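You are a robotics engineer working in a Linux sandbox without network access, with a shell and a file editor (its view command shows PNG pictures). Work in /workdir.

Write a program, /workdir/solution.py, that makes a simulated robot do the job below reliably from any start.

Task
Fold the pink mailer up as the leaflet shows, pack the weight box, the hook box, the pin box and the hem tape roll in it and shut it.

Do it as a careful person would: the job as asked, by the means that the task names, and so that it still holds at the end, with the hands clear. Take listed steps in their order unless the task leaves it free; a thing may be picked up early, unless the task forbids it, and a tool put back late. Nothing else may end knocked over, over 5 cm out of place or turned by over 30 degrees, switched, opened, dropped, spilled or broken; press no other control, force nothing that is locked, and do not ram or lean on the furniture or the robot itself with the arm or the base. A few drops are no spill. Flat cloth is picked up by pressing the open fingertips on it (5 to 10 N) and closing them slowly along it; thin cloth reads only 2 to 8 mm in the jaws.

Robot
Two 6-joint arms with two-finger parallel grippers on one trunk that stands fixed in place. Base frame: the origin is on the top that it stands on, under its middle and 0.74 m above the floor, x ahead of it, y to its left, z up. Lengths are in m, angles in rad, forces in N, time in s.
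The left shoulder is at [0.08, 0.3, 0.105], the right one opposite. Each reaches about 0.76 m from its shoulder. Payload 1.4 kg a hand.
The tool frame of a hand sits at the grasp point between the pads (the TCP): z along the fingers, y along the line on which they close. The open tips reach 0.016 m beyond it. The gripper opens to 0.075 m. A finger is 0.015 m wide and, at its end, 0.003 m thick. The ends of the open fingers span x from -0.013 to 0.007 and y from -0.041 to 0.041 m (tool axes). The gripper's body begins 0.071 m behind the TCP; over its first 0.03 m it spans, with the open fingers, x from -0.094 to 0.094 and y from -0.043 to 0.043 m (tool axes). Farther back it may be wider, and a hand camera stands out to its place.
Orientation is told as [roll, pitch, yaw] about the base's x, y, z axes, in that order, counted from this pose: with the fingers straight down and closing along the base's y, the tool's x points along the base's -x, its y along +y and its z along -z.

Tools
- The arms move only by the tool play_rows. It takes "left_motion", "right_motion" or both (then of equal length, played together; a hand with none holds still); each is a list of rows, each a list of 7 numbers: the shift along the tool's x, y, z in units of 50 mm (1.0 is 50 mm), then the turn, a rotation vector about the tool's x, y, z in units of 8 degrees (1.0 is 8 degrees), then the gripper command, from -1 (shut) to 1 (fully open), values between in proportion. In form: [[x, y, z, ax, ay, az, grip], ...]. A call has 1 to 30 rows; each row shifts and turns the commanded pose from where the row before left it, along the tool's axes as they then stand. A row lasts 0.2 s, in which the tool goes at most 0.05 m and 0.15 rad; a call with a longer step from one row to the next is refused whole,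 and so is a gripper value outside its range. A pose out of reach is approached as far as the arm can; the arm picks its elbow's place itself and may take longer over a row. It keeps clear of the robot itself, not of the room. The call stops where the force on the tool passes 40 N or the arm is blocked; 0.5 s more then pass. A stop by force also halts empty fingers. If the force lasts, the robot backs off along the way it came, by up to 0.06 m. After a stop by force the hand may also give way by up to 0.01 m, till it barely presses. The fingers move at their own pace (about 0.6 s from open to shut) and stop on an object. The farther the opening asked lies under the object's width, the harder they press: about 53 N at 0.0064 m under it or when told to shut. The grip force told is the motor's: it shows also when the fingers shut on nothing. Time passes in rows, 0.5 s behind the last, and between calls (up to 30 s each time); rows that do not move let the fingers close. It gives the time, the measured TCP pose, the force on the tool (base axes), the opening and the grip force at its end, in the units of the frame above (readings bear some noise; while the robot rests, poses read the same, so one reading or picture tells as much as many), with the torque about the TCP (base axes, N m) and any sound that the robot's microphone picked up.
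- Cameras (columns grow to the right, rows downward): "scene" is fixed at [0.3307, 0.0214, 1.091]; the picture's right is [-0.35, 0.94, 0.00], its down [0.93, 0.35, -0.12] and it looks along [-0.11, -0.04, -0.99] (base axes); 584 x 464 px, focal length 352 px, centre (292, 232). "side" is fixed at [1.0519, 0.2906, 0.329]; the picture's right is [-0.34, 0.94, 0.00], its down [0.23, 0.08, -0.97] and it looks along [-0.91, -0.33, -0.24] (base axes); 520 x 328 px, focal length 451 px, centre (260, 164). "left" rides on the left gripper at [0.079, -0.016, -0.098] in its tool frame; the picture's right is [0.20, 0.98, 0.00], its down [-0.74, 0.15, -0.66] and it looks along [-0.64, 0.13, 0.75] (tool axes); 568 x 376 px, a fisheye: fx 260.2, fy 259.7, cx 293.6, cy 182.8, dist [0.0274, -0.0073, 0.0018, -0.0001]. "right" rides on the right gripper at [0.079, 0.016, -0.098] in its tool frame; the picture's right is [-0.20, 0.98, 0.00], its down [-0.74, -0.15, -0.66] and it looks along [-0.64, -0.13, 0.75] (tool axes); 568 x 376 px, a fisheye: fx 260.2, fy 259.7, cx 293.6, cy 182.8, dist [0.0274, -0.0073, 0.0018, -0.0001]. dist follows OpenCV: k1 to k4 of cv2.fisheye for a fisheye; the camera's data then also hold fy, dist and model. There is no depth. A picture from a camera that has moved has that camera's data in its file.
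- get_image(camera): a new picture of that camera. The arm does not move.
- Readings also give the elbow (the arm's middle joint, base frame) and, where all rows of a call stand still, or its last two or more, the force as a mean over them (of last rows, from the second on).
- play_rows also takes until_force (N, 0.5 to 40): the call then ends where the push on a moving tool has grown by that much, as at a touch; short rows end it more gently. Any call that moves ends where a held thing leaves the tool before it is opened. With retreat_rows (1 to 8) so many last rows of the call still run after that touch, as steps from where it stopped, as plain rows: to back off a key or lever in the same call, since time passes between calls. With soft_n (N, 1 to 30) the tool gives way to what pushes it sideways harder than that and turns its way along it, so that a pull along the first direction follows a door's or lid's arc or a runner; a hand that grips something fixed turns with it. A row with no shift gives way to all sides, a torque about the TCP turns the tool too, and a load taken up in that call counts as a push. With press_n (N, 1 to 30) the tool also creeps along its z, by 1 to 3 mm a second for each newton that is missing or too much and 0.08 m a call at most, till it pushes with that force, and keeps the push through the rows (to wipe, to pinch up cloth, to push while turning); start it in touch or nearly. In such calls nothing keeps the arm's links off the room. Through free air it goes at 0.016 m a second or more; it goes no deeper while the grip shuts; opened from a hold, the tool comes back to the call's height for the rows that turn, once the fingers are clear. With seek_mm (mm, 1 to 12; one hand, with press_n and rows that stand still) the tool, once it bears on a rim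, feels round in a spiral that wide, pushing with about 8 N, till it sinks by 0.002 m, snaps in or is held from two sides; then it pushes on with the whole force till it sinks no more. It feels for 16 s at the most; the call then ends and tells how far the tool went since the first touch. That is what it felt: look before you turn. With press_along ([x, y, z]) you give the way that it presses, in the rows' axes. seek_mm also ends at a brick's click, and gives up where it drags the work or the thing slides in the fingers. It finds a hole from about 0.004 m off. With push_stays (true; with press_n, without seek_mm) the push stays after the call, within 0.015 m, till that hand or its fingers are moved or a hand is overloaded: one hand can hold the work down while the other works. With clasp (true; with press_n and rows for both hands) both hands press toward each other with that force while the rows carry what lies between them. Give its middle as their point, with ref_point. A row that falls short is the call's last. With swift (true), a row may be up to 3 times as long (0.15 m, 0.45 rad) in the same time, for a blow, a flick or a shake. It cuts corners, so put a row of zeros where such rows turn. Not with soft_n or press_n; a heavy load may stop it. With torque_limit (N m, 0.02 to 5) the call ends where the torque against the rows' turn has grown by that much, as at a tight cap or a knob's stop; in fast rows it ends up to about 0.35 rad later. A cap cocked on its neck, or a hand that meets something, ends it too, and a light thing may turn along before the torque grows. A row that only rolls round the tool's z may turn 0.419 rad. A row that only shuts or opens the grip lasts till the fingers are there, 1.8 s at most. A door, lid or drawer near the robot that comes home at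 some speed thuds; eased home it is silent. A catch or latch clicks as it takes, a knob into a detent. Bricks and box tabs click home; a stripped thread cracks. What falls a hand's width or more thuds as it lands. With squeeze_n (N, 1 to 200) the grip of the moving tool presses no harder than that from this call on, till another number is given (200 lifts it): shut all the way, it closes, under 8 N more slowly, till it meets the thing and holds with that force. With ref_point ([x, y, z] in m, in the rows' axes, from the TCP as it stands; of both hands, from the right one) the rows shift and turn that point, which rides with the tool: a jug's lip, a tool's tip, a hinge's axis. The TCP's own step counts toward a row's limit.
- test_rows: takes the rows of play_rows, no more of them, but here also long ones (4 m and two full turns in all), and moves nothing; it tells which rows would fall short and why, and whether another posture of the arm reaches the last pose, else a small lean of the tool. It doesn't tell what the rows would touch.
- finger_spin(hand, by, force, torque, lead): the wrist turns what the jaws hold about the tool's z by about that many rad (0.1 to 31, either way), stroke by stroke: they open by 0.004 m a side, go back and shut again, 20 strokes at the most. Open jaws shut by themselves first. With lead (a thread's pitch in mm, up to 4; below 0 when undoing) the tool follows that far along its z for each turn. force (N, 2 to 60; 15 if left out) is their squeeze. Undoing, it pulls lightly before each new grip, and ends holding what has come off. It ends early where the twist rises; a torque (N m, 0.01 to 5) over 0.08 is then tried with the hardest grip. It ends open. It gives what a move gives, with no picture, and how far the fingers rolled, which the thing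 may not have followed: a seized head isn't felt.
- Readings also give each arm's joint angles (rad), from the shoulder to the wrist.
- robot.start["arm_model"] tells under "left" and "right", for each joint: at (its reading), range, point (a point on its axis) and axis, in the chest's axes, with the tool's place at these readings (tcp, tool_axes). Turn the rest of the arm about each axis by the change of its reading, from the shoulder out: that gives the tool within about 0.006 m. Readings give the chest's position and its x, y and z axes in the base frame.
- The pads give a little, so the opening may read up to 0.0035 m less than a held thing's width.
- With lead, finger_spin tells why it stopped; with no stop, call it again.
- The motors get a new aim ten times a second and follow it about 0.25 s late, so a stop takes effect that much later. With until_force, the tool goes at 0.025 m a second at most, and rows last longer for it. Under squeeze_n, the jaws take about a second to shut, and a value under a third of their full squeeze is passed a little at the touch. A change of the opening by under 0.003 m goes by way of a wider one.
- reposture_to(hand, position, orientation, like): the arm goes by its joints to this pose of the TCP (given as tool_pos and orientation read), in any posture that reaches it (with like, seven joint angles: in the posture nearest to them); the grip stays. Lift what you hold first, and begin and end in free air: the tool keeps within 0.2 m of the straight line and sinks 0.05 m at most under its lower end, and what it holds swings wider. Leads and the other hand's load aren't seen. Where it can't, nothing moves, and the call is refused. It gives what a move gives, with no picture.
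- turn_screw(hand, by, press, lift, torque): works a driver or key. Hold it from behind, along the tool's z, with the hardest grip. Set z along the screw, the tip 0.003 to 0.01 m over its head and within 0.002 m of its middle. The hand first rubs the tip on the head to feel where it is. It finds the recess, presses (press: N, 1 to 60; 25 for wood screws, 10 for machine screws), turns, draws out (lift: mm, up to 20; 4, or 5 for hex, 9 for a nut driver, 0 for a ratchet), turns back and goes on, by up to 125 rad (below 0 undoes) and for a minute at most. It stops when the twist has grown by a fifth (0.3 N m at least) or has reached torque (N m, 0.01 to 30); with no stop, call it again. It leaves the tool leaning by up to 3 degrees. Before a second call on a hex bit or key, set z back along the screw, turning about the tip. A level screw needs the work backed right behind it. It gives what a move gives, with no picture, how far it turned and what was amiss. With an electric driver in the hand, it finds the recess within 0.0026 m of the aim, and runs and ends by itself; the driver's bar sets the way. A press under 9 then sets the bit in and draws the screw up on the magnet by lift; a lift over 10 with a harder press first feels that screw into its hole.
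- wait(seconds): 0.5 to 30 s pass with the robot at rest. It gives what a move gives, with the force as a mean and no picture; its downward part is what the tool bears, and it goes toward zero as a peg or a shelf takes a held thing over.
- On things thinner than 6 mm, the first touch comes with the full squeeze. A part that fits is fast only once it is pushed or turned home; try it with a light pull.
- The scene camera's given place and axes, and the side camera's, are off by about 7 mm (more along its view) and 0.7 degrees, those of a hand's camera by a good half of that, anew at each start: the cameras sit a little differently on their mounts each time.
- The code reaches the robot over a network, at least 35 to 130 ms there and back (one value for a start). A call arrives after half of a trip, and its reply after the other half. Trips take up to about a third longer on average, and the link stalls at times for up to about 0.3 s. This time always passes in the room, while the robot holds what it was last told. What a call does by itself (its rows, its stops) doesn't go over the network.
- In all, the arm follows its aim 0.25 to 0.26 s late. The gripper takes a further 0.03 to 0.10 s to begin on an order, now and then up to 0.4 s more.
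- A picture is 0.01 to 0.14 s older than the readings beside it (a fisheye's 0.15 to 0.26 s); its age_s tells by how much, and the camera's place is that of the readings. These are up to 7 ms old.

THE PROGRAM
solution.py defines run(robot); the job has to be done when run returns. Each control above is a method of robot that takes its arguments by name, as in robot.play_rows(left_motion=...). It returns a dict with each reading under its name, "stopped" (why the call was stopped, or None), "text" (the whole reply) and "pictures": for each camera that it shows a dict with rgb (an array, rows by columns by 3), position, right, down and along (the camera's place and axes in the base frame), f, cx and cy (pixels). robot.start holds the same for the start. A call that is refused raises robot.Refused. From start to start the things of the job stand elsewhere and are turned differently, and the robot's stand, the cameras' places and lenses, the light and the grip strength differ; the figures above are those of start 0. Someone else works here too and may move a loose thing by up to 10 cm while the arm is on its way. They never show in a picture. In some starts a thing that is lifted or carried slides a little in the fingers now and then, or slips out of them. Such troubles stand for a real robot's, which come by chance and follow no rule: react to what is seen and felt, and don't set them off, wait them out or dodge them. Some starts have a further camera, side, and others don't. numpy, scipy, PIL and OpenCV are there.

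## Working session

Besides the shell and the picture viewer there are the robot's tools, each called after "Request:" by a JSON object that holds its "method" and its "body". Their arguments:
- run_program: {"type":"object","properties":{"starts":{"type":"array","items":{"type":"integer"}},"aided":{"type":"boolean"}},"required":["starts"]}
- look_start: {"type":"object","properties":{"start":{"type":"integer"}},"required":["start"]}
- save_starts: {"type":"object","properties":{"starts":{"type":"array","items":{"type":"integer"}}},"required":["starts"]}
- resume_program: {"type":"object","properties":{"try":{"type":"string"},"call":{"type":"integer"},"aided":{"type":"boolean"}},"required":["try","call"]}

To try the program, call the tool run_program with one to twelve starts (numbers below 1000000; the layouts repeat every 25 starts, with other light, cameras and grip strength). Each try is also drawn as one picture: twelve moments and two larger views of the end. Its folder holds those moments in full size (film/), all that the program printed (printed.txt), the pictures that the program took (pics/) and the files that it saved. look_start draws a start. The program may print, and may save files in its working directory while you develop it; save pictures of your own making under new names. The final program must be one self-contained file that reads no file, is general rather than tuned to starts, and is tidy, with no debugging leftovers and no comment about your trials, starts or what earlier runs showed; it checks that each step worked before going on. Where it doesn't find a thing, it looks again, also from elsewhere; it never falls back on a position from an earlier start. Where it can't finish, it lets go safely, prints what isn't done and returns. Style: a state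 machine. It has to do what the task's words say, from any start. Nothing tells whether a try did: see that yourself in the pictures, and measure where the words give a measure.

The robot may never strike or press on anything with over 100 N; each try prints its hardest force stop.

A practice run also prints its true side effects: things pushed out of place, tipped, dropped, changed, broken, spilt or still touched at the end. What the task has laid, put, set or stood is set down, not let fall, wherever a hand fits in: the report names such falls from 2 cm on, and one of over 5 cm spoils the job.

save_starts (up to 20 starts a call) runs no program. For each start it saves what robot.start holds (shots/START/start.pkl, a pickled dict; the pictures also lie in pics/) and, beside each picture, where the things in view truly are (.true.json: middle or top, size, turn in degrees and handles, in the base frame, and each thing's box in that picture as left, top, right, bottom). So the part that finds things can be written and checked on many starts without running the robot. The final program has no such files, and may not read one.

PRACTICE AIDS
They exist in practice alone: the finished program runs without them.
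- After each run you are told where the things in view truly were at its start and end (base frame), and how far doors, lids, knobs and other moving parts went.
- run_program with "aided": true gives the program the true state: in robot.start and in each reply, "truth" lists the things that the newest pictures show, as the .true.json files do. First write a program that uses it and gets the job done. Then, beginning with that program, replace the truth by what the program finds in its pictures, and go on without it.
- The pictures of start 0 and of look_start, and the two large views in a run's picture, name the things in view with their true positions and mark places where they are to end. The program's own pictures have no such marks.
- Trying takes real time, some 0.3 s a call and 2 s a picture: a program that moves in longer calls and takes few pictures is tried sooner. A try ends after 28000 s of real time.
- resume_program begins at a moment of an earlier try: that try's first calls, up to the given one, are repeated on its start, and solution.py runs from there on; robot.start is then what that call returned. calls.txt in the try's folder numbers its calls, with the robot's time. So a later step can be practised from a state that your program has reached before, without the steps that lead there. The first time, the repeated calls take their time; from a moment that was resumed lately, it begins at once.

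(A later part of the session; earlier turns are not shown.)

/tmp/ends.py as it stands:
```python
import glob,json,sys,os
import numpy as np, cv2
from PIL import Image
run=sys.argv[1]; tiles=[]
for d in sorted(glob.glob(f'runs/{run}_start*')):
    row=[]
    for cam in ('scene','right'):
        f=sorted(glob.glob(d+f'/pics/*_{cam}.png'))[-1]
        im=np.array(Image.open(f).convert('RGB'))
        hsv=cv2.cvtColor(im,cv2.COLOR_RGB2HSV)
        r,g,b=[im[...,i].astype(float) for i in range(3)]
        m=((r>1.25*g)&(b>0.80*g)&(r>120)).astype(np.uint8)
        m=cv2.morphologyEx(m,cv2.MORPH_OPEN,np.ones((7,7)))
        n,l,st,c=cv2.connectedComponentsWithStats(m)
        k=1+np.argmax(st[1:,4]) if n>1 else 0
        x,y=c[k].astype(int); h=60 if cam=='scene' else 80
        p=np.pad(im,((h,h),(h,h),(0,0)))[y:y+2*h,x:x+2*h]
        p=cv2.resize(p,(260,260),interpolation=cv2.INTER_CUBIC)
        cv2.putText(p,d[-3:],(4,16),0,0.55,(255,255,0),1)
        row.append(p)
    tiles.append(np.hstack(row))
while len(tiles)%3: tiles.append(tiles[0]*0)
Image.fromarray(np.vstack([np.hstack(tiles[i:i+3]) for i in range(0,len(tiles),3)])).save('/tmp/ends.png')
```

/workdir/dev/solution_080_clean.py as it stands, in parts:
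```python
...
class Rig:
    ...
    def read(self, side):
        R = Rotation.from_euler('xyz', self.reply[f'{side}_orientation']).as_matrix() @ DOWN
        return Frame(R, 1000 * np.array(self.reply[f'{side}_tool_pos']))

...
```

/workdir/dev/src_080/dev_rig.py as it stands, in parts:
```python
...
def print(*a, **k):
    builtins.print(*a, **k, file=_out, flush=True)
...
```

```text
truly, at the end (base frame, m): pink mailer middle [0.237, -0.057, 0.002], turned -91.0 degrees; weight box middle [0.273, -0.019, 0.012], turned -90.0 degrees; pink mailer inside top [0.241, -0.057, 0.003], turned -91.0 degrees; hook box middle [0.271, -0.103, 0.013], turned -94.0 degrees; pin box middle [0.216, -0.026, 0.012], turned -90.0 degrees; hem tape roll middle [0.213, -0.095, 0.013], turned -142.0 degrees; pink mailer right wall top middle [0.236, -0.152, 0.067], turned to 80.7 degrees (shut 90.0, open 0.0); pink mailer right back ear middle [0.27, -0.152, 0.032], turned to 89.6 degrees (shut 90.0, open 0.0); pink mailer right outer wall middle [0.236, -0.155, 0.034], turned to 89.6 degrees (shut 90.0, open 0.0); pink mailer right lid wing middle [0.236, -0.144, 0.04], turned to 89.1 degrees (shut 90.0, open 0.0); pink mailer right inner wall middle [0.236, -0.148, 0.036], turned to 98.6 degrees (shut 90.0, open 0.0); notions order tray middle [0.377, 0.419, 0.005], turned -58.0 degrees; pink mailer right front ear middle [0.198, -0.151, 0.035], turned to 89.6 degrees (shut 90.0, open 0.0); pink mailer back wall middle [0.301, -0.058, 0.034], turned to 91.2 degrees (shut 90.0, open 0.0); pink mailer lid middle [0.237, -0.057, 0.064], turned to 91.0 degrees (shut 90.0, open 0.0); pink mailer left wall top middle [0.239, 0.039, 0.067], turned to 79.7 degrees (shut 90.0, open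 0.0)
truly, parts that move: pink mailer left front ear turns from 90 (shut) to 0 (open) degrees: -0 at the start, -52.6 to 156 on the way, 89.6 at the end; pink mailer front wall turns from 90 (shut) to 0 (open) degrees: 0 at the start, 0 to 153.6 on the way, 86.2 at the end; pink mailer left outer wall turns from 90 (shut) to 0 (open) degrees: 0 at the start, 0 to 90.4 on the way, 89.7 at the end; pink mailer right front ear turns from 90 (shut) to 0 (open) degrees: -0 at the start, -52.6 to 164 on the way, 89.6 at the end; pink mailer left wall top turns from 90 (shut) to 0 (open) degrees: 0 at the start, 0 to 98.3 on the way, 79.7 at the end; pink mailer left inner wall turns from 90 (shut) to 0 (open) degrees: 0 at the start, 0 to 111.7 on the way, 99.5 at the end; pink mailer right lid wing turns from 90 (shut) to 0 (open) degrees: 0 at the start, 0 to 155.2 on the way, 89.1 at the end; pink mailer right outer wall turns from 90 (shut) to 0 (open) degrees: 0 at the start, 0 to 90.4 on the way, 89.6 at the end
survey the table
fold up the front wall
fold up the back wall
fold in the right front ear
fold in the right back ear
fold in the left front ear
fold in the left back ear
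roll in the left wall
roll in the right wall
set the box near the tray
pack the weight box
pack the hook box
  the fingers missed the hook box
pack the hook box
  the arm was held up: stopped in row 24 (left hand): the held thing left the tool; the commanded pose is now the measured one
pack the hook box
push the first two boxes back
pack the pin box
pack the hem tape roll
set the box between the arms
fold the right lid wing
fold the left lid wing
fold the tuck flap
shut the lid
The mailer is packed and shut.

start 158: the program ran to its end; ended at 910 s after 589 calls; force stops 0; side effects: none; picture: runs/080_start158/film.png
truly, at the start (base frame, m): pink mailer middle [0.127, -0.141, 0.002], turned 45.0 degrees; weight box middle [0.388, 0.194, 0.014], turned 149.0 degrees; pink mailer inside top [0.124, -0.139, 0.003], turned 45.0 degrees; hook box middle [0.304, 0.253, 0.015], turned 142.0 degrees; pin box middle [0.343, 0.13, 0.014], turned 147.0 degrees; hem tape roll middle [0.259, 0.188, 0.015], turned 145.0 degrees; thread guide post middle [0.467, 0.41, 0.027], turned 45.0 degrees; notions order tray middle [0.324, 0.191, 0.005], turned 145.0 degrees; bobbin cover middle [0.516, 0.368, 0.018], turned 45.0 degrees; pin rack middle [0.52, 0.407, 0.009], turned 45.0 degrees; bobbin case middle [0.58, 0.297, 0.007], turned 45.0 degrees; spool pin middle [0.516, 0.46, 0.051], turned 45.0 degrees; spool felt middle [0.563, 0.414, 0.015], turned 45.0 degrees; pink mailer right front ear middle [0.282, -0.121, 0.002], turned to -0.0 degrees (shut 90.0, open 0.0); pink mailer front wall middle [0.195, -0.209, 0.002], turned to 0.0 degrees (shut 90.0, open 0.0); wound bobbin middle [0.629, 0.346, 0.006], turned 45.0 degrees
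truly, at the end (base frame, m): pink mailer middle [0.301, -0.042, 0.002], turned -99.0 degrees; weight box middle [0.34, -0.009, 0.012], turned 79.0 degrees; pink mailer inside top [0.304, -0.043, 0.003], turned -99.0 degrees; hook box middle [0.326, -0.09, 0.013], turned 78.0 degrees; pin box middle [0.279, -0.01, 0.012], turned 80.0 degrees; hem tape roll middle [0.272, -0.077, 0.013], turned -108.0 degrees; pink mailer right wall top middle [0.285, -0.136, 0.067], turned to 80.9 degrees (shut 90.0, open 0.0); notions order tray middle [0.324, 0.191, 0.005], turned 145.0 degrees; pink mailer right back ear middle [0.319, -0.142, 0.032], turned to 89.6 degrees (shut 90.0, open 0.0); pink mailer right outer wall middle [0.284, -0.139, 0.034], turned to 89.6 degrees (shut 90.0, open 0.0); pink mailer right lid wing middle [0.286, -0.128, 0.04], turned to 89.1 degrees (shut 90.0, open 0.0); pink mailer right inner wall middle [0.285, -0.132, 0.036], turned to 98.4 degrees (shut 90.0, open 0.0); pink mailer right front ear middle [0.247, -0.13, 0.035], turned to 89.6 degrees (shut 90.0, open 0.0); thread guide post middle [0.467, 0.41, 0.027], turned 45.0 degrees; pink mailer left wall top middle [0.316, 0.052, 0.067], turned to 81.6 degrees (shut 90.0, open 0.0); bobbin cover middle [0.516, 0.368, 0.018], turned 45.0 degrees
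truly, parts that move: pink mailer right front ear turns from 90 (shut) to 0 (open) degrees: -0 at the start, -71 to 161.7 on the way, 89.6 at the end; pink mailer front wall turns from 90 (shut) to 0 (open) degrees: 0 at the start, 0 to 158.8 on the way, 84.3 at the end; pink mailer right outer wall turns from 90 (shut) to 0 (open) degrees: 0 at the start, -0.3 to 90.4 on the way, 89.6 at the end; pink mailer right back ear turns from 90 (shut) to 0 (open) degrees: 0 at the start, 0 to 158.3 on the way, 89.6 at the end; pink mailer right wall top turns from 90 (shut) to 0 (open) degrees: 0 at the start, 0 to 99.1 on the way, 80.9 at the end; pink mailer right inner wall turns from 90 (shut) to 0 (open) degrees: 0 at the start, 0 to 111.5 on the way, 98.4 at the end; pink mailer back wall turns from 90 (shut) to 0 (open) degrees: -0 at the start, -0.2 to 130.5 on the way, 91.2 at the end; pink mailer right lid wing turns from 90 (shut) to 0 (open) degrees: 0 at the start, 0 to 151.5 on the way, 89.1 at the end
survey the table
fold up the front wall
fold up the back wall
fold in the right front ear
fold in the right back ear
fold in the left front ear
fold in the left back ear
roll in the left wall
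roll in the right wall
set the box near the tray
pack the weight box
pack the hook box
push the first two boxes back
pack the pin box
pack the hem tape roll
set the box between the arms
fold the right lid wing
fold the left lid wing
fold the tuck flap
shut the lid
The mailer is packed and shut.

start 159: the program ran to its end; ended at 1013 s after 711 calls; force stops 0; side effects: none; picture: runs/080_start159/film.png
truly, at the start (base frame, m): pink mailer middle [0.092, -0.106, 0.002], turned 45.0 degrees; weight box middle [0.418, 0.119, 0.014], turned 113.0 degrees; pink mailer inside top [0.089, -0.103, 0.003], turned 45.0 degrees; hook box middle [0.384, 0.215, 0.015], turned 106.0 degrees; pin box middle [0.345, 0.093, 0.014], turned 111.0 degrees; hem tape roll middle [0.31, 0.189, 0.015], turned 109.0 degrees; bobbin cover middle [0.481, 0.403, 0.018], turned 45.0 degrees; thread guide post middle [0.431, 0.445, 0.027], turned 45.0 degrees; notions order tray middle [0.365, 0.154, 0.005], turned 109.0 degrees; bobbin case middle [0.544, 0.332, 0.007], turned 45.0 degrees; pin rack middle [0.484, 0.442, 0.009], turned 45.0 degrees; spool felt middle [0.528, 0.45, 0.015], turned 45.0 degrees; spool pin middle [0.481, 0.495, 0.051], turned 45.0 degrees; wound bobbin middle [0.594, 0.382, 0.006], turned 45.0 degrees; hem guide middle [0.629, 0.31, 0.008], turned 45.0 degrees; pink mailer right front ear middle [0.247, -0.086, 0.002], turned to -0.0 degrees (shut 90.0, open 0.0)
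truly, at the end (base frame, m): pink mailer middle [0.251, -0.058, 0.002], turned -103.0 degrees; weight box middle [0.298, -0.031, 0.012], turned 77.0 degrees; pink mailer inside top [0.255, -0.059, 0.003], turned -103.0 degrees; hook box middle [0.276, -0.121, 0.013], turned 77.0 degrees; pin box middle [0.254, -0.027, 0.012], turned 77.0 degrees; hem tape roll middle [0.235, -0.094, 0.013], turned -154.0 degrees; pink mailer right wall top middle [0.229, -0.151, 0.067], turned to 80.1 degrees (shut 90.0, open 0.0); notions order tray middle [0.372, 0.159, 0.005], turned 112.0 degrees; pink mailer right lid wing middle [0.228, -0.143, 0.049], turned to 89.0 degrees (shut 90.0, open 0.0); pink mailer right outer wall middle [0.229, -0.154, 0.034], turned to 89.7 degrees (shut 90.0, open 0.0); pink mailer right inner wall middle [0.23, -0.147, 0.036], turned to 99.2 degrees (shut 90.0, open 0.0); thread guide post middle [0.431, 0.445, 0.027], turned 45.0 degrees; bobbin cover middle [0.481, 0.403, 0.018], turned 45.0 degrees; pink mailer right front ear middle [0.193, -0.143, 0.035], turned to 89.6 degrees (shut 90.0, open 0.0); pink mailer back wall middle [0.313, -0.073, 0.034], turned to 91.2 degrees (shut 90.0, open 0.0); pink mailer lid middle [0.251, -0.059, 0.073], turned to 83.0 degrees (shut 90.0, open 0.0)
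truly, parts that move: pink mailer right front ear turns from 90 (shut) to 0 (open) degrees: -0 at the start, -47.3 to 169.3 on the way, 89.6 at the end; pink mailer right outer wall turns from 90 (shut) to 0 (open) degrees: 0 at the start, -0.1 to 90.4 on the way, 89.7 at the end; pink mailer right wall top turns from 90 (shut) to 0 (open) degrees: 0 at the start, 0 to 98.7 on the way, 80.1 at the end; pink mailer right inner wall turns from 90 (shut) to 0 (open) degrees: 0 at the start, 0 to 110.6 on the way, 99.2 at the end; pink mailer right back ear turns from 90 (shut) to 0 (open) degrees: 0 at the start, 0 to 155.9 on the way, 89.6 at the end; pink mailer front wall turns from 90 (shut) to 0 (open) degrees: 0 at the start, 0 to 151.9 on the way, 86.1 at the end; pink mailer back wall turns from 90 (shut) to 0 (open) degrees: -0 at the start, -0.1 to 117.7 on the way, 91.2 at the end; pink mailer right lid wing turns from 90 (shut) to 0 (open) degrees: 0 at the start, 0 to 150 on the way, 89 at the end
survey the table
fold up the front wall
fold up the back wall
fold in the right front ear
fold in the right back ear
fold in the left front ear
fold in the left back ear
roll in the left wall
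roll in the right wall
set the box near the tray
pack the weight box
pack the hook box
push the first two boxes back
pack the pin box
pack the hem tape roll
set the box between the arms
fold the right lid wing
  the mailer has moved
fold the right lid wing
fold the left lid wing
fold the tuck flap
shut the lid
press the lid home
press the lid home
press the lid home
press the lid home
Not done: press the lid home

start 160: the program ran to its end; ended at 809 s after 502 calls; force stops 0; side effects: none; picture: runs/080_start160/film.png
truly, at the start (base frame, m): pink mailer middle [0.163, -0.035, 0.002], turned 45.0 degrees; weight box middle [0.343, 0.446, 0.014], turned -119.0 degrees; pink mailer inside top [0.16, -0.033, 0.003], turned 45.0 degrees; hook box middle [0.287, 0.361, 0.015], turned -126.0 degrees; pin box middle [0.408, 0.403, 0.014], turned -121.0 degrees; hem tape roll middle [0.353, 0.317, 0.015], turned -123.0 degrees; notions order tray middle [0.348, 0.382, 0.005], turned -123.0 degrees; pink mailer right inner wall middle [0.306, 0.108, 0.002], turned to 0.0 degrees (shut 90.0, open 0.0); bobbin cover middle [0.552, 0.474, 0.018], turned 45.0 degrees; thread guide post middle [0.502, 0.516, 0.027], turned 45.0 degrees; bobbin case middle [0.615, 0.403, 0.007], turned 45.0 degrees; pink mailer right wall top middle [0.281, 0.083, 0.002], turned to 0.0 degrees (shut 90.0, open 0.0); pink mailer front wall middle [0.231, -0.103, 0.002], turned to 0.0 degrees (shut 90.0, open 0.0); pin rack middle [0.555, 0.513, 0.009], turned 45.0 degrees; pink mailer right outer wall middle [0.255, 0.057, 0.002], turned to 0.0 degrees (shut 90.0, open 0.0); pink mailer right back ear middle [0.183, 0.119, 0.002], turned to 0.0 degrees (shut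 90.0, open 0.0)
truly, at the end (base frame, m): pink mailer middle [0.24, 0.016, 0.002], turned -89.0 degrees; weight box middle [0.27, 0.062, 0.012], turned 104.0 degrees; pink mailer inside top [0.244, 0.016, 0.003], turned -89.0 degrees; hook box middle [0.274, -0.024, 0.013], turned 92.0 degrees; pin box middle [0.217, 0.047, 0.012], turned -89.0 degrees; hem tape roll middle [0.213, -0.022, 0.013], turned 156.0 degrees; notions order tray middle [0.348, 0.382, 0.005], turned -123.0 degrees; pink mailer left wall top middle [0.238, 0.112, 0.067], turned to 79.7 degrees (shut 90.0, open 0.0); pink mailer left back ear middle [0.272, 0.112, 0.032], turned to 89.6 degrees (shut 90.0, open 0.0); pink mailer left outer wall middle [0.238, 0.115, 0.034], turned to 89.7 degrees (shut 90.0, open 0.0); pink mailer left inner wall middle [0.238, 0.108, 0.036], turned to 99.6 degrees (shut 90.0, open 0.0); pink mailer right wall top middle [0.242, -0.079, 0.067], turned to 78.8 degrees (shut 90.0, open 0.0); pink mailer left front ear middle [0.2, 0.111, 0.035], turned to 89.6 degrees (shut 90.0, open 0.0); pink mailer right outer wall middle [0.242, -0.082, 0.034], turned to 89.7 degrees (shut 90.0, open 0.0); pink mailer right inner wall middle [0.242, -0.075, 0.036], turned to 100.5 degrees (shut 90.0, open 0.0); pink mailer right lid wing middle [0.242, -0.071, 0.04], turned to 89.1 degrees (shut 90.0, open 0.0)
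truly, parts that move: pink mailer right inner wall turns from 90 (shut) to 0 (open) degrees: 0 at the start, 0 to 111.3 on the way, 100.5 at the end; pink mailer right wall top turns from 90 (shut) to 0 (open) degrees: 0 at the start, 0 to 98.7 on the way, 78.8 at the end; pink mailer front wall turns from 90 (shut) to 0 (open) degrees: 0 at the start, -1.4 to 159.3 on the way, 85.9 at the end; pink mailer right outer wall turns from 90 (shut) to 0 (open) degrees: 0 at the start, 0 to 90.4 on the way, 89.7 at the end; pink mailer right back ear turns from 90 (shut) to 0 (open) degrees: 0 at the start, -9.2 to 150.3 on the way, 89.6 at the end; pink mailer back wall turns from 90 (shut) to 0 (open) degrees: -0 at the start, -0.2 to 139.3 on the way, 91.2 at the end; pink mailer right front ear turns from 90 (shut) to 0 (open) degrees: -0 at the start, -72.6 to 156.2 on the way, 89.6 at the end; pink mailer left outer wall turns from 90 (shut) to 0 (open) degrees: 0 at the start, 0 to 90.4 on the way, 89.7 at the end
survey the table
fold up the front wall
fold up the back wall
fold in the right front ear
fold in the right back ear
fold in the left front ear
fold in the left back ear
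roll in the left wall
roll in the right wall
set the box near the tray
pack the weight box
pack the hook box
push the first two boxes back
pack the pin box
pack the hem tape roll
set the box between the arms
fold the right lid wing
fold the left lid wing
fold the tuck flap
shut the lid
The mailer is packed and shut.

start 161: the program ran to its end; ended at 912 s after 594 calls; force stops 0; side effects: none; picture: runs/080_start161/film.png
truly, at the start (base frame, m): pink mailer middle [0.14, 0.09, 0.002], turned 90.0 degrees; weight box middle [0.162, 0.475, 0.014], turned 96.0 degrees; pink mailer inside top [0.136, 0.09, 0.003], turned 90.0 degrees; hook box middle [0.159, 0.577, 0.015], turned 89.0 degrees; pin box middle [0.084, 0.473, 0.014], turned 94.0 degrees; hem tape roll middle [0.08, 0.575, 0.015], turned 92.0 degrees; pink mailer right front ear middle [0.235, 0.214, 0.002], turned to -0.0 degrees (shut 90.0, open 0.0); pink mailer right inner wall middle [0.14, 0.292, 0.002], turned to 0.0 degrees (shut 90.0, open 0.0); pink mailer right wall top middle [0.14, 0.257, 0.002], turned to 0.0 degrees (shut 90.0, open 0.0); pink mailer front wall middle [0.236, 0.09, 0.002], turned to 0.0 degrees (shut 90.0, open 0.0); pink mailer right outer wall middle [0.14, 0.221, 0.002], turned to 0.0 degrees (shut 90.0, open 0.0); pink mailer left front ear middle [0.235, -0.034, 0.002], turned to -0.0 degrees (shut 90.0, open 0.0); pink mailer left inner wall middle [0.14, -0.112, 0.002], turned to 0.0 degrees (shut 90.0, open 0.0); pink mailer left wall top middle [0.14, -0.077, 0.002], turned to 0.0 degrees (shut 90.0, open 0.0); notions order tray middle [0.121, 0.525, 0.005], turned 92.0 degrees; pink mailer right back ear middle [0.045, 0.214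, 0.002], turned to 0.0 degrees (shut 90.0, open 0.0)
truly, at the end (base frame, m): pink mailer middle [0.213, -0.045, 0.002], turned -76.0 degrees; weight box middle [0.24, 0.004, 0.012], turned -75.0 degrees; pink mailer inside top [0.217, -0.044, 0.003], turned -76.0 degrees; hook box middle [0.262, -0.079, 0.013], turned -76.0 degrees; pin box middle [0.182, -0.021, 0.012], turned -77.0 degrees; hem tape roll middle [0.199, -0.087, 0.013], turned 25.0 degrees; pink mailer right wall top middle [0.237, -0.137, 0.067], turned to 80.3 degrees (shut 90.0, open 0.0); pink mailer right back ear middle [0.27, -0.128, 0.032], turned to 89.6 degrees (shut 90.0, open 0.0); pink mailer right outer wall middle [0.237, -0.14, 0.034], turned to 89.7 degrees (shut 90.0, open 0.0); pink mailer right inner wall middle [0.236, -0.133, 0.036], turned to 99.0 degrees (shut 90.0, open 0.0); pink mailer right lid wing middle [0.235, -0.129, 0.04], turned to 89.1 degrees (shut 90.0, open 0.0); pink mailer right front ear middle [0.199, -0.146, 0.036], turned to 89.9 degrees (shut 90.0, open 0.0); pink mailer lid middle [0.214, -0.045, 0.064], turned to 91.0 degrees (shut 90.0, open 0.0); pink mailer left back ear middle [0.223, 0.056, 0.032], turned to 89.6 degrees (shut 90.0, open 0.0); pink mailer back wall middle [0.275, -0.029, 0.034], turned to 91.2 degrees (shut 90.0, open 0.0); pink mailer left wall top middle [0.19, 0.047, 0.067], turned to 80.1 degrees (shut 90.0, open 0.0)
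truly, parts that move: pink mailer right front ear turns from 90 (shut) to 0 (open) degrees: -0 at the start, -75.2 to 160.9 on the way, 89.9 at the end; pink mailer right inner wall turns from 90 (shut) to 0 (open) degrees: 0 at the start, 0 to 111.4 on the way, 99 at the end; pink mailer right wall top turns from 90 (shut) to 0 (open) degrees: 0 at the start, 0 to 98.9 on the way, 80.3 at the end; pink mailer front wall turns from 90 (shut) to 0 (open) degrees: 0 at the start, -1.1 to 160.2 on the way, 83.9 at the end; pink mailer right outer wall turns from 90 (shut) to 0 (open) degrees: 0 at the start, 0 to 90.4 on the way, 89.7 at the end; pink mailer left front ear turns from 90 (shut) to 0 (open) degrees: -0 at the start, -75.2 to 163.7 on the way, 89.5 at the end; pink mailer left inner wall turns from 90 (shut) to 0 (open) degrees: 0 at the start, 0 to 111.5 on the way, 99.2 at the end; pink mailer left wall top turns from 90 (shut) to 0 (open) degrees: 0 at the start, 0 to 98.6 on the way, 80.1 at the end
survey the table
  the blank has moved
survey the table
fold up the front wall
fold up the back wall
fold in the right front ear
fold in the right back ear
fold in the left front ear
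fold in the left back ear
roll in the left wall
roll in the right wall
set the box near the tray
pack the weight box
pack the hook box
push the first two boxes back
pack the pin box
pack the hem tape roll
set the box between the arms
fold the right lid wing
fold the left lid wing
fold the tuck flap
shut the lid
The mailer is packed and shut.

start 162: the program ran to its end; ended at 900 s after 583 calls; force stops 0; side effects: none; picture: runs/080_start162/film.png
truly, at the start (base frame, m): pink mailer middle [0.092, -0.106, 0.002], turned 45.0 degrees; weight box middle [0.457, 0.24, 0.014], turned 177.0 degrees; pink mailer inside top [0.089, -0.103, 0.003], turned 45.0 degrees; hook box middle [0.356, 0.252, 0.015], turned 170.0 degrees; pin box middle [0.448, 0.162, 0.014], turned 175.0 degrees; hem tape roll middle [0.346, 0.174, 0.015], turned 173.0 degrees; notions order tray middle [0.402, 0.207, 0.005], turned 173.0 degrees; bobbin cover middle [0.481, 0.403, 0.018], turned 45.0 degrees; thread guide post middle [0.431, 0.445, 0.027], turned 45.0 degrees; bobbin case middle [0.544, 0.332, 0.007], turned 45.0 degrees; pin rack middle [0.484, 0.442, 0.009], turned 45.0 degrees; spool felt middle [0.528, 0.45, 0.015], turned 45.0 degrees; spool pin middle [0.481, 0.495, 0.051], turned 45.0 degrees; wound bobbin middle [0.594, 0.382, 0.006], turned 45.0 degrees; hem guide middle [0.629, 0.31, 0.008], turned 45.0 degrees; pink mailer right front ear middle [0.247, -0.086, 0.002], turned to -0.0 degrees (shut 90.0, open 0.0)
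truly, at the end (base frame, m): pink mailer middle [0.232, 0.001, 0.002], turned -91.0 degrees; weight box middle [0.269, 0.041, 0.012], turned 90.0 degrees; pink mailer inside top [0.236, 0.001, 0.003], turned -91.0 degrees; hook box middle [0.266, -0.05, 0.013], turned 82.0 degrees; pin box middle [0.214, 0.033, 0.012], turned -92.0 degrees; hem tape roll middle [0.212, -0.037, 0.013], turned -71.0 degrees; notions order tray middle [0.402, 0.207, 0.005], turned 173.0 degrees; thread guide post middle [0.431, 0.445, 0.027], turned 45.0 degrees; pink mailer left wall top middle [0.234, 0.096, 0.067], turned to 79.0 degrees (shut 90.0, open 0.0); bobbin cover middle [0.481, 0.403, 0.018], turned 45.0 degrees; pink mailer right wall top middle [0.23, -0.094, 0.067], turned to 79.7 degrees (shut 90.0, open 0.0); pink mailer left back ear middle [0.268, 0.096, 0.032], turned to 89.6 degrees (shut 90.0, open 0.0); pink mailer right back ear middle [0.265, -0.095, 0.032], turned to 89.6 degrees (shut 90.0, open 0.0); pink mailer left outer wall middle [0.234, 0.1, 0.034], turned to 89.7 degrees (shut 90.0, open 0.0); pink mailer left inner wall middle [0.234, 0.093, 0.036], turned to 100.2 degrees (shut 90.0, open 0.0); pink mailer right outer wall middle [0.23, -0.097, 0.034], turned to 89.7 degrees (shut 90.0, open 0.0)
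truly, parts that move: pink mailer right front ear turns from 90 (shut) to 0 (open) degrees: -0 at the start, -45.3 to 169.5 on the way, 89.5 at the end; pink mailer right outer wall turns from 90 (shut) to 0 (open) degrees: 0 at the start, 0 to 90.7 on the way, 89.7 at the end; pink mailer right wall top turns from 90 (shut) to 0 (open) degrees: 0 at the start, 0 to 95.3 on the way, 79.7 at the end; pink mailer right inner wall turns from 90 (shut) to 0 (open) degrees: 0 at the start, 0 to 111.8 on the way, 99.6 at the end; pink mailer right back ear turns from 90 (shut) to 0 (open) degrees: 0 at the start, -8.4 to 153 on the way, 89.6 at the end; pink mailer front wall turns from 90 (shut) to 0 (open) degrees: 0 at the start, 0 to 151.4 on the way, 85.5 at the end; pink mailer back wall turns from 90 (shut) to 0 (open) degrees: -0 at the start, -0.5 to 139 on the way, 91.2 at the end; pink mailer right lid wing turns from 90 (shut) to 0 (open) degrees: 0 at the start, 0 to 147.7 on the way, 89.1 at the end
survey the table
fold up the front wall
fold up the back wall
fold in the right front ear
fold in the right back ear
fold in the left front ear
fold in the left back ear
roll in the left wall
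roll in the right wall
set the box near the tray
pack the weight box
pack the hook box
push the first two boxes back
pack the pin box
pack the hem tape roll
set the box between the arms
fold the right lid wing
fold the left lid wing
fold the tuck flap
shut the lid
The mailer is packed and shut.

start 163: the program ran to its end; ended at 813 s after 514 calls; force stops 0; side effects: none; picture: runs/080_start163/film.png
truly, at the start (base frame, m): pink mailer middle [0.163, -0.035, 0.002], turned 45.0 degrees; weight box middle [0.433, 0.262, 0.014], turned 128.0 degrees; pink mailer inside top [0.16, -0.033, 0.003], turned 45.0 degrees; hook box middle [0.376, 0.347, 0.015], turned 121.0 degrees; pin box middle [0.368, 0.219, 0.014], turned 126.0 degrees; hem tape roll middle [0.31, 0.303, 0.015], turned 124.0 degrees; notions order tray middle [0.372, 0.283, 0.005], turned 124.0 degrees; pink mailer right inner wall middle [0.306, 0.108, 0.002], turned to 0.0 degrees (shut 90.0, open 0.0); bobbin cover middle [0.552, 0.474, 0.018], turned 45.0 degrees; thread guide post middle [0.502, 0.516, 0.027], turned 45.0 degrees; pink mailer right wall top middle [0.281, 0.083, 0.002], turned to 0.0 degrees (shut 90.0, open 0.0); bobbin case middle [0.615, 0.403, 0.007], turned 45.0 degrees; pink mailer front wall middle [0.231, -0.103, 0.002], turned to 0.0 degrees (shut 90.0, open 0.0); pin rack middle [0.555, 0.513, 0.009], turned 45.0 degrees; pink mailer right back ear middle [0.183, 0.119, 0.002], turned to 0.0 degrees (shut 90.0, open 0.0); pink mailer right outer wall middle [0.255, 0.057, 0.002], turned to 0.0 degrees (shut 90.0, open 0.0)
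truly, at the end (base frame, m): pink mailer middle [0.229, -0.075, 0.002], turned -86.0 degrees; weight box middle [0.259, -0.031, 0.012], turned 98.0 degrees; pink mailer inside top [0.233, -0.075, 0.003], turned -86.0 degrees; hook box middle [0.266, -0.117, 0.013], turned 92.0 degrees; pin box middle [0.202, -0.043, 0.012], turned 95.0 degrees; hem tape roll middle [0.206, -0.114, 0.013], turned 45.0 degrees; pink mailer right wall top middle [0.236, -0.17, 0.067], turned to 79.6 degrees (shut 90.0, open 0.0); notions order tray middle [0.372, 0.283, 0.005], turned 124.0 degrees; pink mailer right back ear middle [0.272, -0.168, 0.034], turned to 89.6 degrees (shut 90.0, open 0.0); pink mailer right lid wing middle [0.236, -0.162, 0.049], turned to 88.9 degrees (shut 90.0, open 0.0); pink mailer right outer wall middle [0.236, -0.174, 0.034], turned to 89.6 degrees (shut 90.0, open 0.0); pink mailer right inner wall middle [0.235, -0.166, 0.036], turned to 99.7 degrees (shut 90.0, open 0.0); pink mailer right front ear middle [0.198, -0.173, 0.035], turned to 89.5 degrees (shut 90.0, open 0.0); pink mailer lid middle [0.234, -0.075, 0.073], turned to 86.1 degrees (shut 90.0, open 0.0); pink mailer back wall middle [0.294, -0.071, 0.034], turned to 87.6 degrees (shut 90.0, open 0.0); pink mailer tuck flap middle [0.169, -0.079, 0.051], turned to 91.1 degrees (shut 90.0, open 0.0)
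truly, parts that move: pink mailer right inner wall turns from 90 (shut) to 0 (open) degrees: 0 at the start, 0 to 112.2 on the way, 99.7 at the end; pink mailer right wall top turns from 90 (shut) to 0 (open) degrees: 0 at the start, 0 to 98.4 on the way, 79.6 at the end; pink mailer front wall turns from 90 (shut) to 0 (open) degrees: 0 at the start, 0 to 158.1 on the way, 85.9 at the end; pink mailer right back ear turns from 90 (shut) to 0 (open) degrees: 0 at the start, -3.9 to 156.7 on the way, 89.6 at the end; pink mailer right outer wall turns from 90 (shut) to 0 (open) degrees: 0 at the start, -0.1 to 90.5 on the way, 89.6 at the end; pink mailer back wall turns from 90 (shut) to 0 (open) degrees: -0 at the start, -0.8 to 136.6 on the way, 87.6 at the end; pink mailer left outer wall turns from 90 (shut) to 0 (open) degrees: 0 at the start, 0 to 90.5 on the way, 89.6 at the end; pink mailer right front ear turns from 90 (shut) to 0 (open) degrees: -0 at the start, -67.6 to 161.6 on the way, 89.5 at the end
survey the table
fold up the front wall
fold up the back wall
fold in the right front ear
fold in the right back ear
fold in the left front ear
fold in the left back ear
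roll in the left wall
roll in the right wall
set the box near the tray
pack the weight box
pack the hook box
push the first two boxes back
pack the pin box
pack the hem tape roll
set the box between the arms
fold the right lid wing
fold the left lid wing
fold the tuck flap
shut the lid
The mailer is packed and shut.
```

```bash
cd /workdir; python3 /tmp/ends.py 080; cat > /tmp/two.py <<'E'
import glob,os,cv2,numpy as np
rows=[]
for d,n in (('163',12),('159',12)):
    fs=sorted(glob.glob(f'runs/080_start{d}/pics/*.png'),key=lambda f:int(os.path.basename(f).split('_')[0]))
    pick=[f for f in fs[-(26 if d=='163' else 46):] if 'scene' not in f][:12] 
    if d=='163': pick=[f for f in fs if 'scene' not in f][-16:-4]
    ims=[]
    for f in pick:
        im=cv2.resize(cv2.imread(f),(320,212),interpolation=cv2.INTER_AREA); cv2.putText(im,d+' '+os.path.basename(f)[:-4],(4,16),0,.5,(0,255,255),2); ims.append(im)
    rows+= [np.hstack(ims[:6]),np.hstack(ims[6:12])]
cv2.imwrite('/tmp/two.png',np.vstack(rows))
E
python3 /tmp/two.py; grep -n -A8 '^NOTIONS' src/d_things.py | cut -c1-170; grep -n -A8 '^PLACES\|^BERTH' src/*_*.py | cut -c1-170; sed -n '/def lower/,/def move_box/p' src/g_job.py; sed -n '/^def sweep/,/^def [a-r]/p' src/f_job.py
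```

```text
144:NOTIONS = {
145-    'weight box': Notion((72, 46, 18), 'blue', (-41, 2), False),
146-    'hook box': Notion((68, 46, 20), 'yellow', (41, 2), False),
147-    'pin box': Notion((60, 40, 18), 'red', (-32, -27), True),
148-    'hem tape roll': Notion((48, 48, 20), 'white', (36, -26), True),
149-}
    def lower(self, name, side, grip, place):
        """Lower a thing that hangs above a place in the mailer's frame, and make sure that it is still in the fingers."""
        notion = NOTIONS[name]
        self.look(side)
        down = self.mailer.frame @ place @ grip
        if np.linalg.norm((OVER @ down).p - self.rig.told[side].pose.p) > 25:
            self.go(side, OVER @ down, notion.shut)
        self.run(side, [Aim(OVER @ down, notion.shut), Aim(Frame(p=EZ * 10) @ down, notion.shut, 12),
                        Aim(down, notion.shut, SLOW)])
        if abs(self.rig.gap(side) - notion.width) > 5:
            raise Slipped(f'the {name} has left the fingers')

    def transfer(self, name, side, place):
        """Pick a thing up and set it down at a place in the mailer's frame; if the way is barred, put it back."""
        notion = NOTIONS[name]
        grip, pose = self.approach(name, side, self.mailer.frame @ place)
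        way = self.carrying_way(name, side, pose, grip, self.mailer.frame @ place)
        self.pick_up(name, side, pose)
        try:
            self.run(side, way)
            self.lower(name, side, grip, place)
        except Trouble as trouble:
            here = self.rig.pose(side)
            self.last_held = here(TIP) * [1, 1, 0]
            if not isinstance(trouble, Slipped) and abs(self.rig.gap(side) - notion.width) < 5:
                nearest = np.argmin([np.linalg.norm((aim.pose.p - here.p)[:2]) for aim in way])
                self.run(side, way[nearest::-1] + [Aim(pose, notion.shut, SLOW)])
                self.last_held = pose(TIP) * [1, 1, 0]
            raise
        down = self.rig.told[side].pose
        self.rig.move(side, [Aim(down, notion.width + 6)] * 3 + [Aim(OVER @ down, notion.width + 6, 14)])
        self.notions[name], self.last_held = self.mailer.frame @ place, None

    def pack(self, name, side='left'):
        self.let_go()
        self.park(OTHER[side])
        if name not in self.notions:
            self.hunt(name, side)
        if not self.inside(self.notions[name].p):
            if self.choose_grip(name, side, self.mailer.frame @ NOTIONS[name].place)[0] > 150:
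                self.transfer(name, side, self.mailer.frame.inverse() @ self.halfway(name, side))
            self.transfer(name, side, NOTIONS[name].place)
            self.spot(name, [self.eyes.take(side)], self.notions[name].p, 130)
        if not self.inside(self.notions[name].p):
            raise Trouble(f'the {name} has not stayed in the box')
        del self.notions[name]
        self.packed.append(name)

    def make_room(self, side='left'):
        self.run(side, self.enter(side, self.stroke(sweep_stages(side, self.shape), True).aims))
        self.swept = True
        self.look()

    # ---- shutting

    def move_box(self, purpose, usual, tasks, later=()):
def sweep_stages(side, shape):
    """The open fingers go down in front of the first two boxes and push them to the back."""
    return [hand_stage(side, [at_tip(lean(90, tilt, -90), vec(0, y, z)) for tilt in (6, 12, 18, 24, 30)], shape.blocks(), 70)
            for y, z in ((-42, 90), (-40, 13), (11, 13), (-5, 13), (-25, 90))]


# ---------------------------------------------------------------- shutting, in the mailer's frame

def tuck_pinches(side, slants, places):
    """Hand poses on the flat blank that pinch the tuck flap, coming from its free edge or slanting in from the side."""
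    flat = [np.column_stack([np.cross(closing, -EY), closing, -EY]) for closing in (EZ, -EZ)]
    return [at_tip(about(EZ, -END[side] * slant) @ R, vec(END[side] * x, TUCK_HINGE + y, CARD / 2))
            for slant in slants for R in flat for x, y in places]


def tuck_grips(side):
    upright = {'back wall': 89, 'lid': 0, 'tuck flap': 0}
    frame = Mailer(Frame(), upright).panel_frames()['tuck flap']
    return [Grip('tuck flap', upright, frame @ pose) for pose in tuck_pinches(side, (15, 30, 45, 60), [(-25, 18), (0, 18)])]


TUCK_GRIPS = {side: tuck_grips(side) for side in SIDES}


def wing_angles(first, peak=146):
    return np.linspace(first + 10, peak, max(1, int((peak - first) / 22) + 1))


def wing_stages(shape, side):
    """Stages that lead the fingertips round a lid wing's crease from behind, and let it spring back."""
    wing = f'{side} lid wing'

    def behind(angle, depth, force=None):
        return riding(side, shape.folded({wing: angle}), wing,
                      vec(END[side] * np.interp(angle, (10, 35, 100), (124, 129, 123)), 203, depth), force)

    first = shape.angles[wing]
    pushes = [behind(angle, -4, 0) for angle in wing_angles(first)]
    return [behind(first, -26)] + pushes + [behind(126, -8), behind(105, -9), behind(80, -30)]


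CREASED, SHUT = {'lid': 7, 'tuck flap': 50}, {'lid': 91, 'tuck flap': 88}
TUCK_STOPS = [(-5, 0), (-10, 25), (-14, 50), (-14, 75), (-14, 100), (8, 78), (26, 60), (42, 48), (16, 52)]


def tuck_stops(shape):
    """The lid's and the tuck flap's angles on the way; a flap that is bent already is pinched as it stands."""
    lid, tuck = shape.angles['lid'], shape.angles['tuck flap']
    return TUCK_STOPS if lid < 0 or lid + tuck < 20 else [(lid, tuck)] + TUCK_STOPS[2:]


def tuck_stages(shape, side):
    """Stages in which a pinch creases the tuck flap, then draws the lid and its wings down."""
    pinches, stages = tuck_pinches(side, (15, 30, 45, 60, 75), [(x, 26) for x in (0, 25, 50)]), []
    for lid, tuck in tuck_stops(shape):
        state = shape.folded({'lid': lid, 'tuck flap': tuck})
        frame = state.panel_frames()['tuck flap']
        stages.append(hand_stage(side, [frame @ pinch for pinch in pinches], state.blocks(['tuck flap']), 3.0, -EZ * 2))
    return stages + [hand_stage(side, [frame @ Frame(p=EY * 46) @ pinch for pinch in pinches], state.blocks(['tuck flap']), 36.0)]


def reopening_stages(shape, side):
```

View /tmp/ends.png

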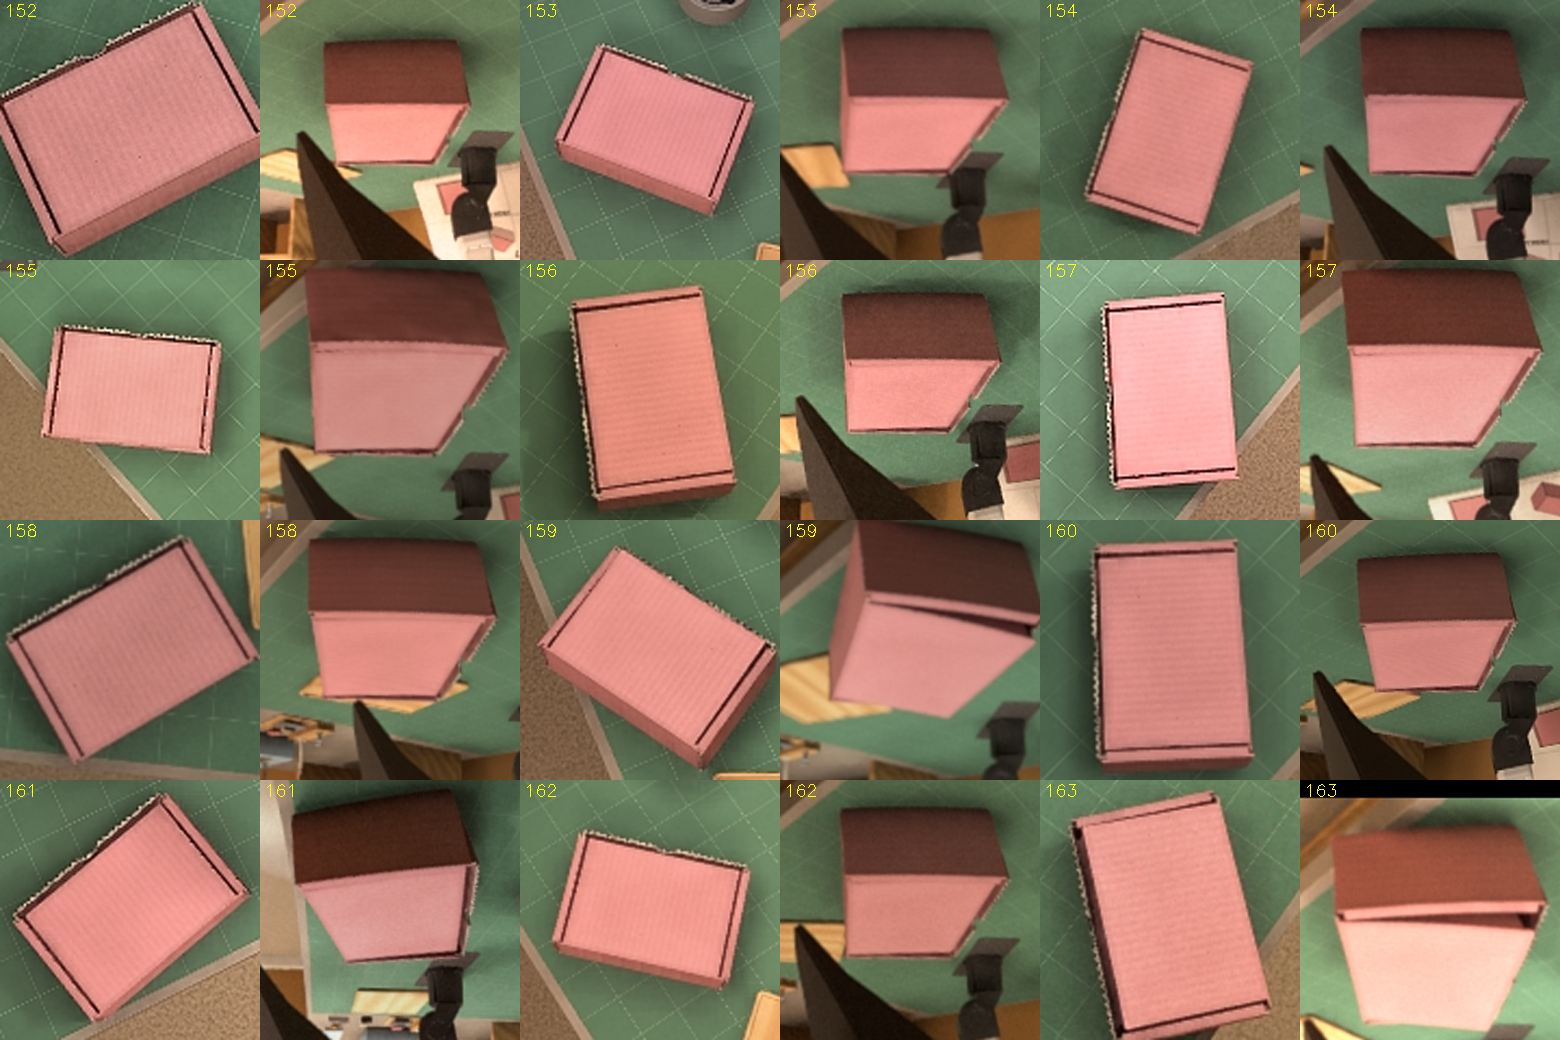

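View /tmp/two.png

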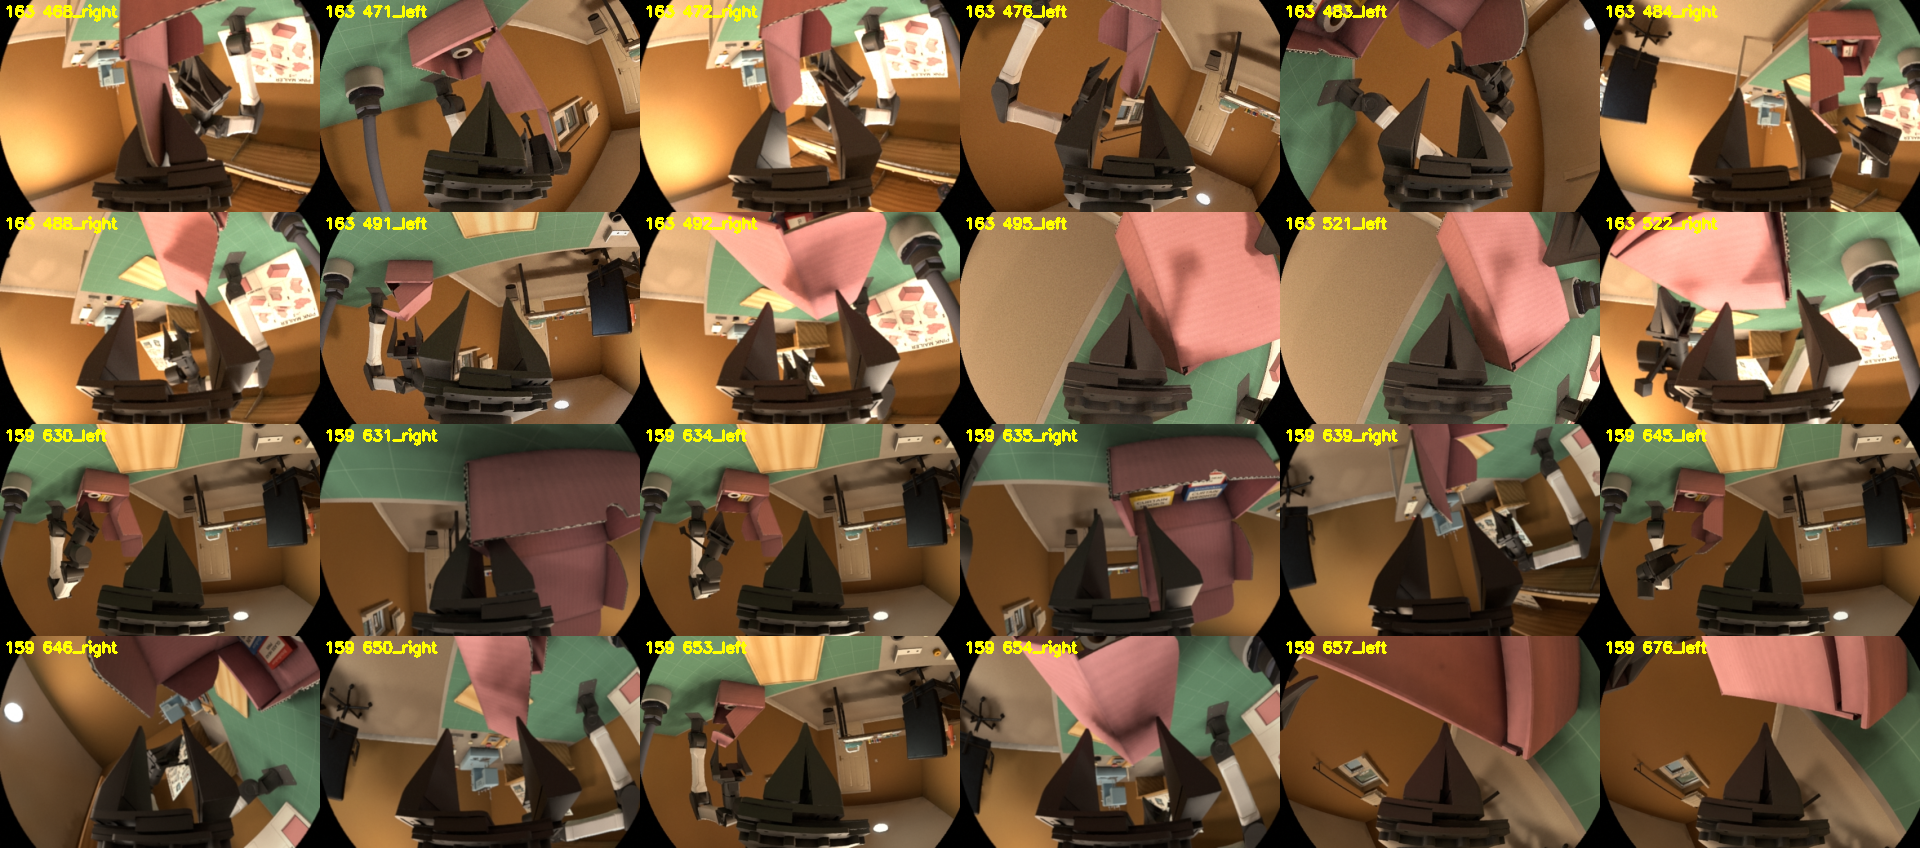

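```bash
cd /workdir; cmp solution.py dev/solution_080_clean.py && echo same; wc -l solution.py; python -c "import ast;ast.parse(open('solution.py').read());print('parses')"; grep -n "open(\|np.load\|pickle\|imwrite\|truth" solution.py | head; grep -n "packed and shut\|press the lid home\|84" solution.py | head -20
```

```text
same
2540 solution.py
parses
2367:    def reopen(self):
1677:    """Stages that press the lid home with the shut fingertips."""
2425:        return self.angle('lid') >= (62 if self.angle('tuck flap') >= 78 else 84)
2507:        State('press the lid home', job.press_lid, folded('lid', 84), ['shut the lid']),
2540:    print('Not done: ' + '; '.join(state.name for state in undone) if undone else 'The mailer is packed and shut.')
```

```bash
cd /workdir; ls -d */ | head -30; for d in $(ls -dt tries/*/ runs/*/ 2>/dev/null | head -26); do echo "$d $(stat -c '%w | %y' $d | cut -c12-19,50-58) $(tail -1 $d/calls.txt 2>/dev/null | cut -c1-50)"; done
```

```text
__pycache__/
dev/
pics/
runs/
shots/
src/
start0/
runs/080_start159/ 06:44:4207:22:59. 711 1013.1 s get_image
runs/080_start158/ 06:43:4307:19:26. 589 910.2 s get_image
runs/080_start155/ 06:44:4507:19:24. 566 897.1 s get_image
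runs/080_start162/ 06:43:4207:18:21. 583 900.0 s get_image
runs/080_start153/ 06:44:1407:18:17. 595 899.2 s get_image
runs/080_start161/ 06:44:1207:18:16. 594 912.0 s get_image
runs/080_start157/ 06:43:4307:17:16. 546 872.0 s get_image
runs/080_start156/ 06:44:4507:16:42. 512 822.4 s get_image
runs/080_start163/ 06:44:1107:15:12. 514 812.7 s get_image
runs/080_start160/ 06:43:4407:14:48. 502 808.8 s get_image
runs/080_start152/ 06:44:4307:14:36. 501 797.9 s get_image
runs/080_start154/ 06:44:1107:13:37. 488 787.0 s get_image
runs/079_start118/ 06:23:2106:37:31. 669 961.9 s get_image
runs/078_start118/ 06:11:1806:21:56. 614 883.3 s get_image
runs/077_start147/ 05:24:5506:03:27. 590 901.5 s get_image
runs/077_start142/ 05:23:5506:03:00. 607 920.5 s get_image
runs/077_start140/ 05:23:5406:01:54. 584 886.3 s get_image
runs/077_start150/ 05:24:5806:01:32. 561 857.5 s get_image
runs/077_start141/ 05:23:5506:01:22. 556 880.9 s get_image
runs/077_start146/ 05:24:5806:01:20. 557 871.2 s get_image
runs/077_start143/ 05:23:5506:01:04. 569 863.8 s get_image
runs/077_start148/ 05:24:2406:00:38. 557 849.4 s get_image
runs/077_start151/ 05:24:2406:00:17. 537 846.4 s get_image
runs/077_start149/ 05:24:5705:59:11. 513 824.6 s get_image
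runs/077_start144/ 05:24:2305:58:51. 524 796.2 s get_image
runs/077_start145/ 05:24:2305:57:57. 510 785.3 s get_image
```

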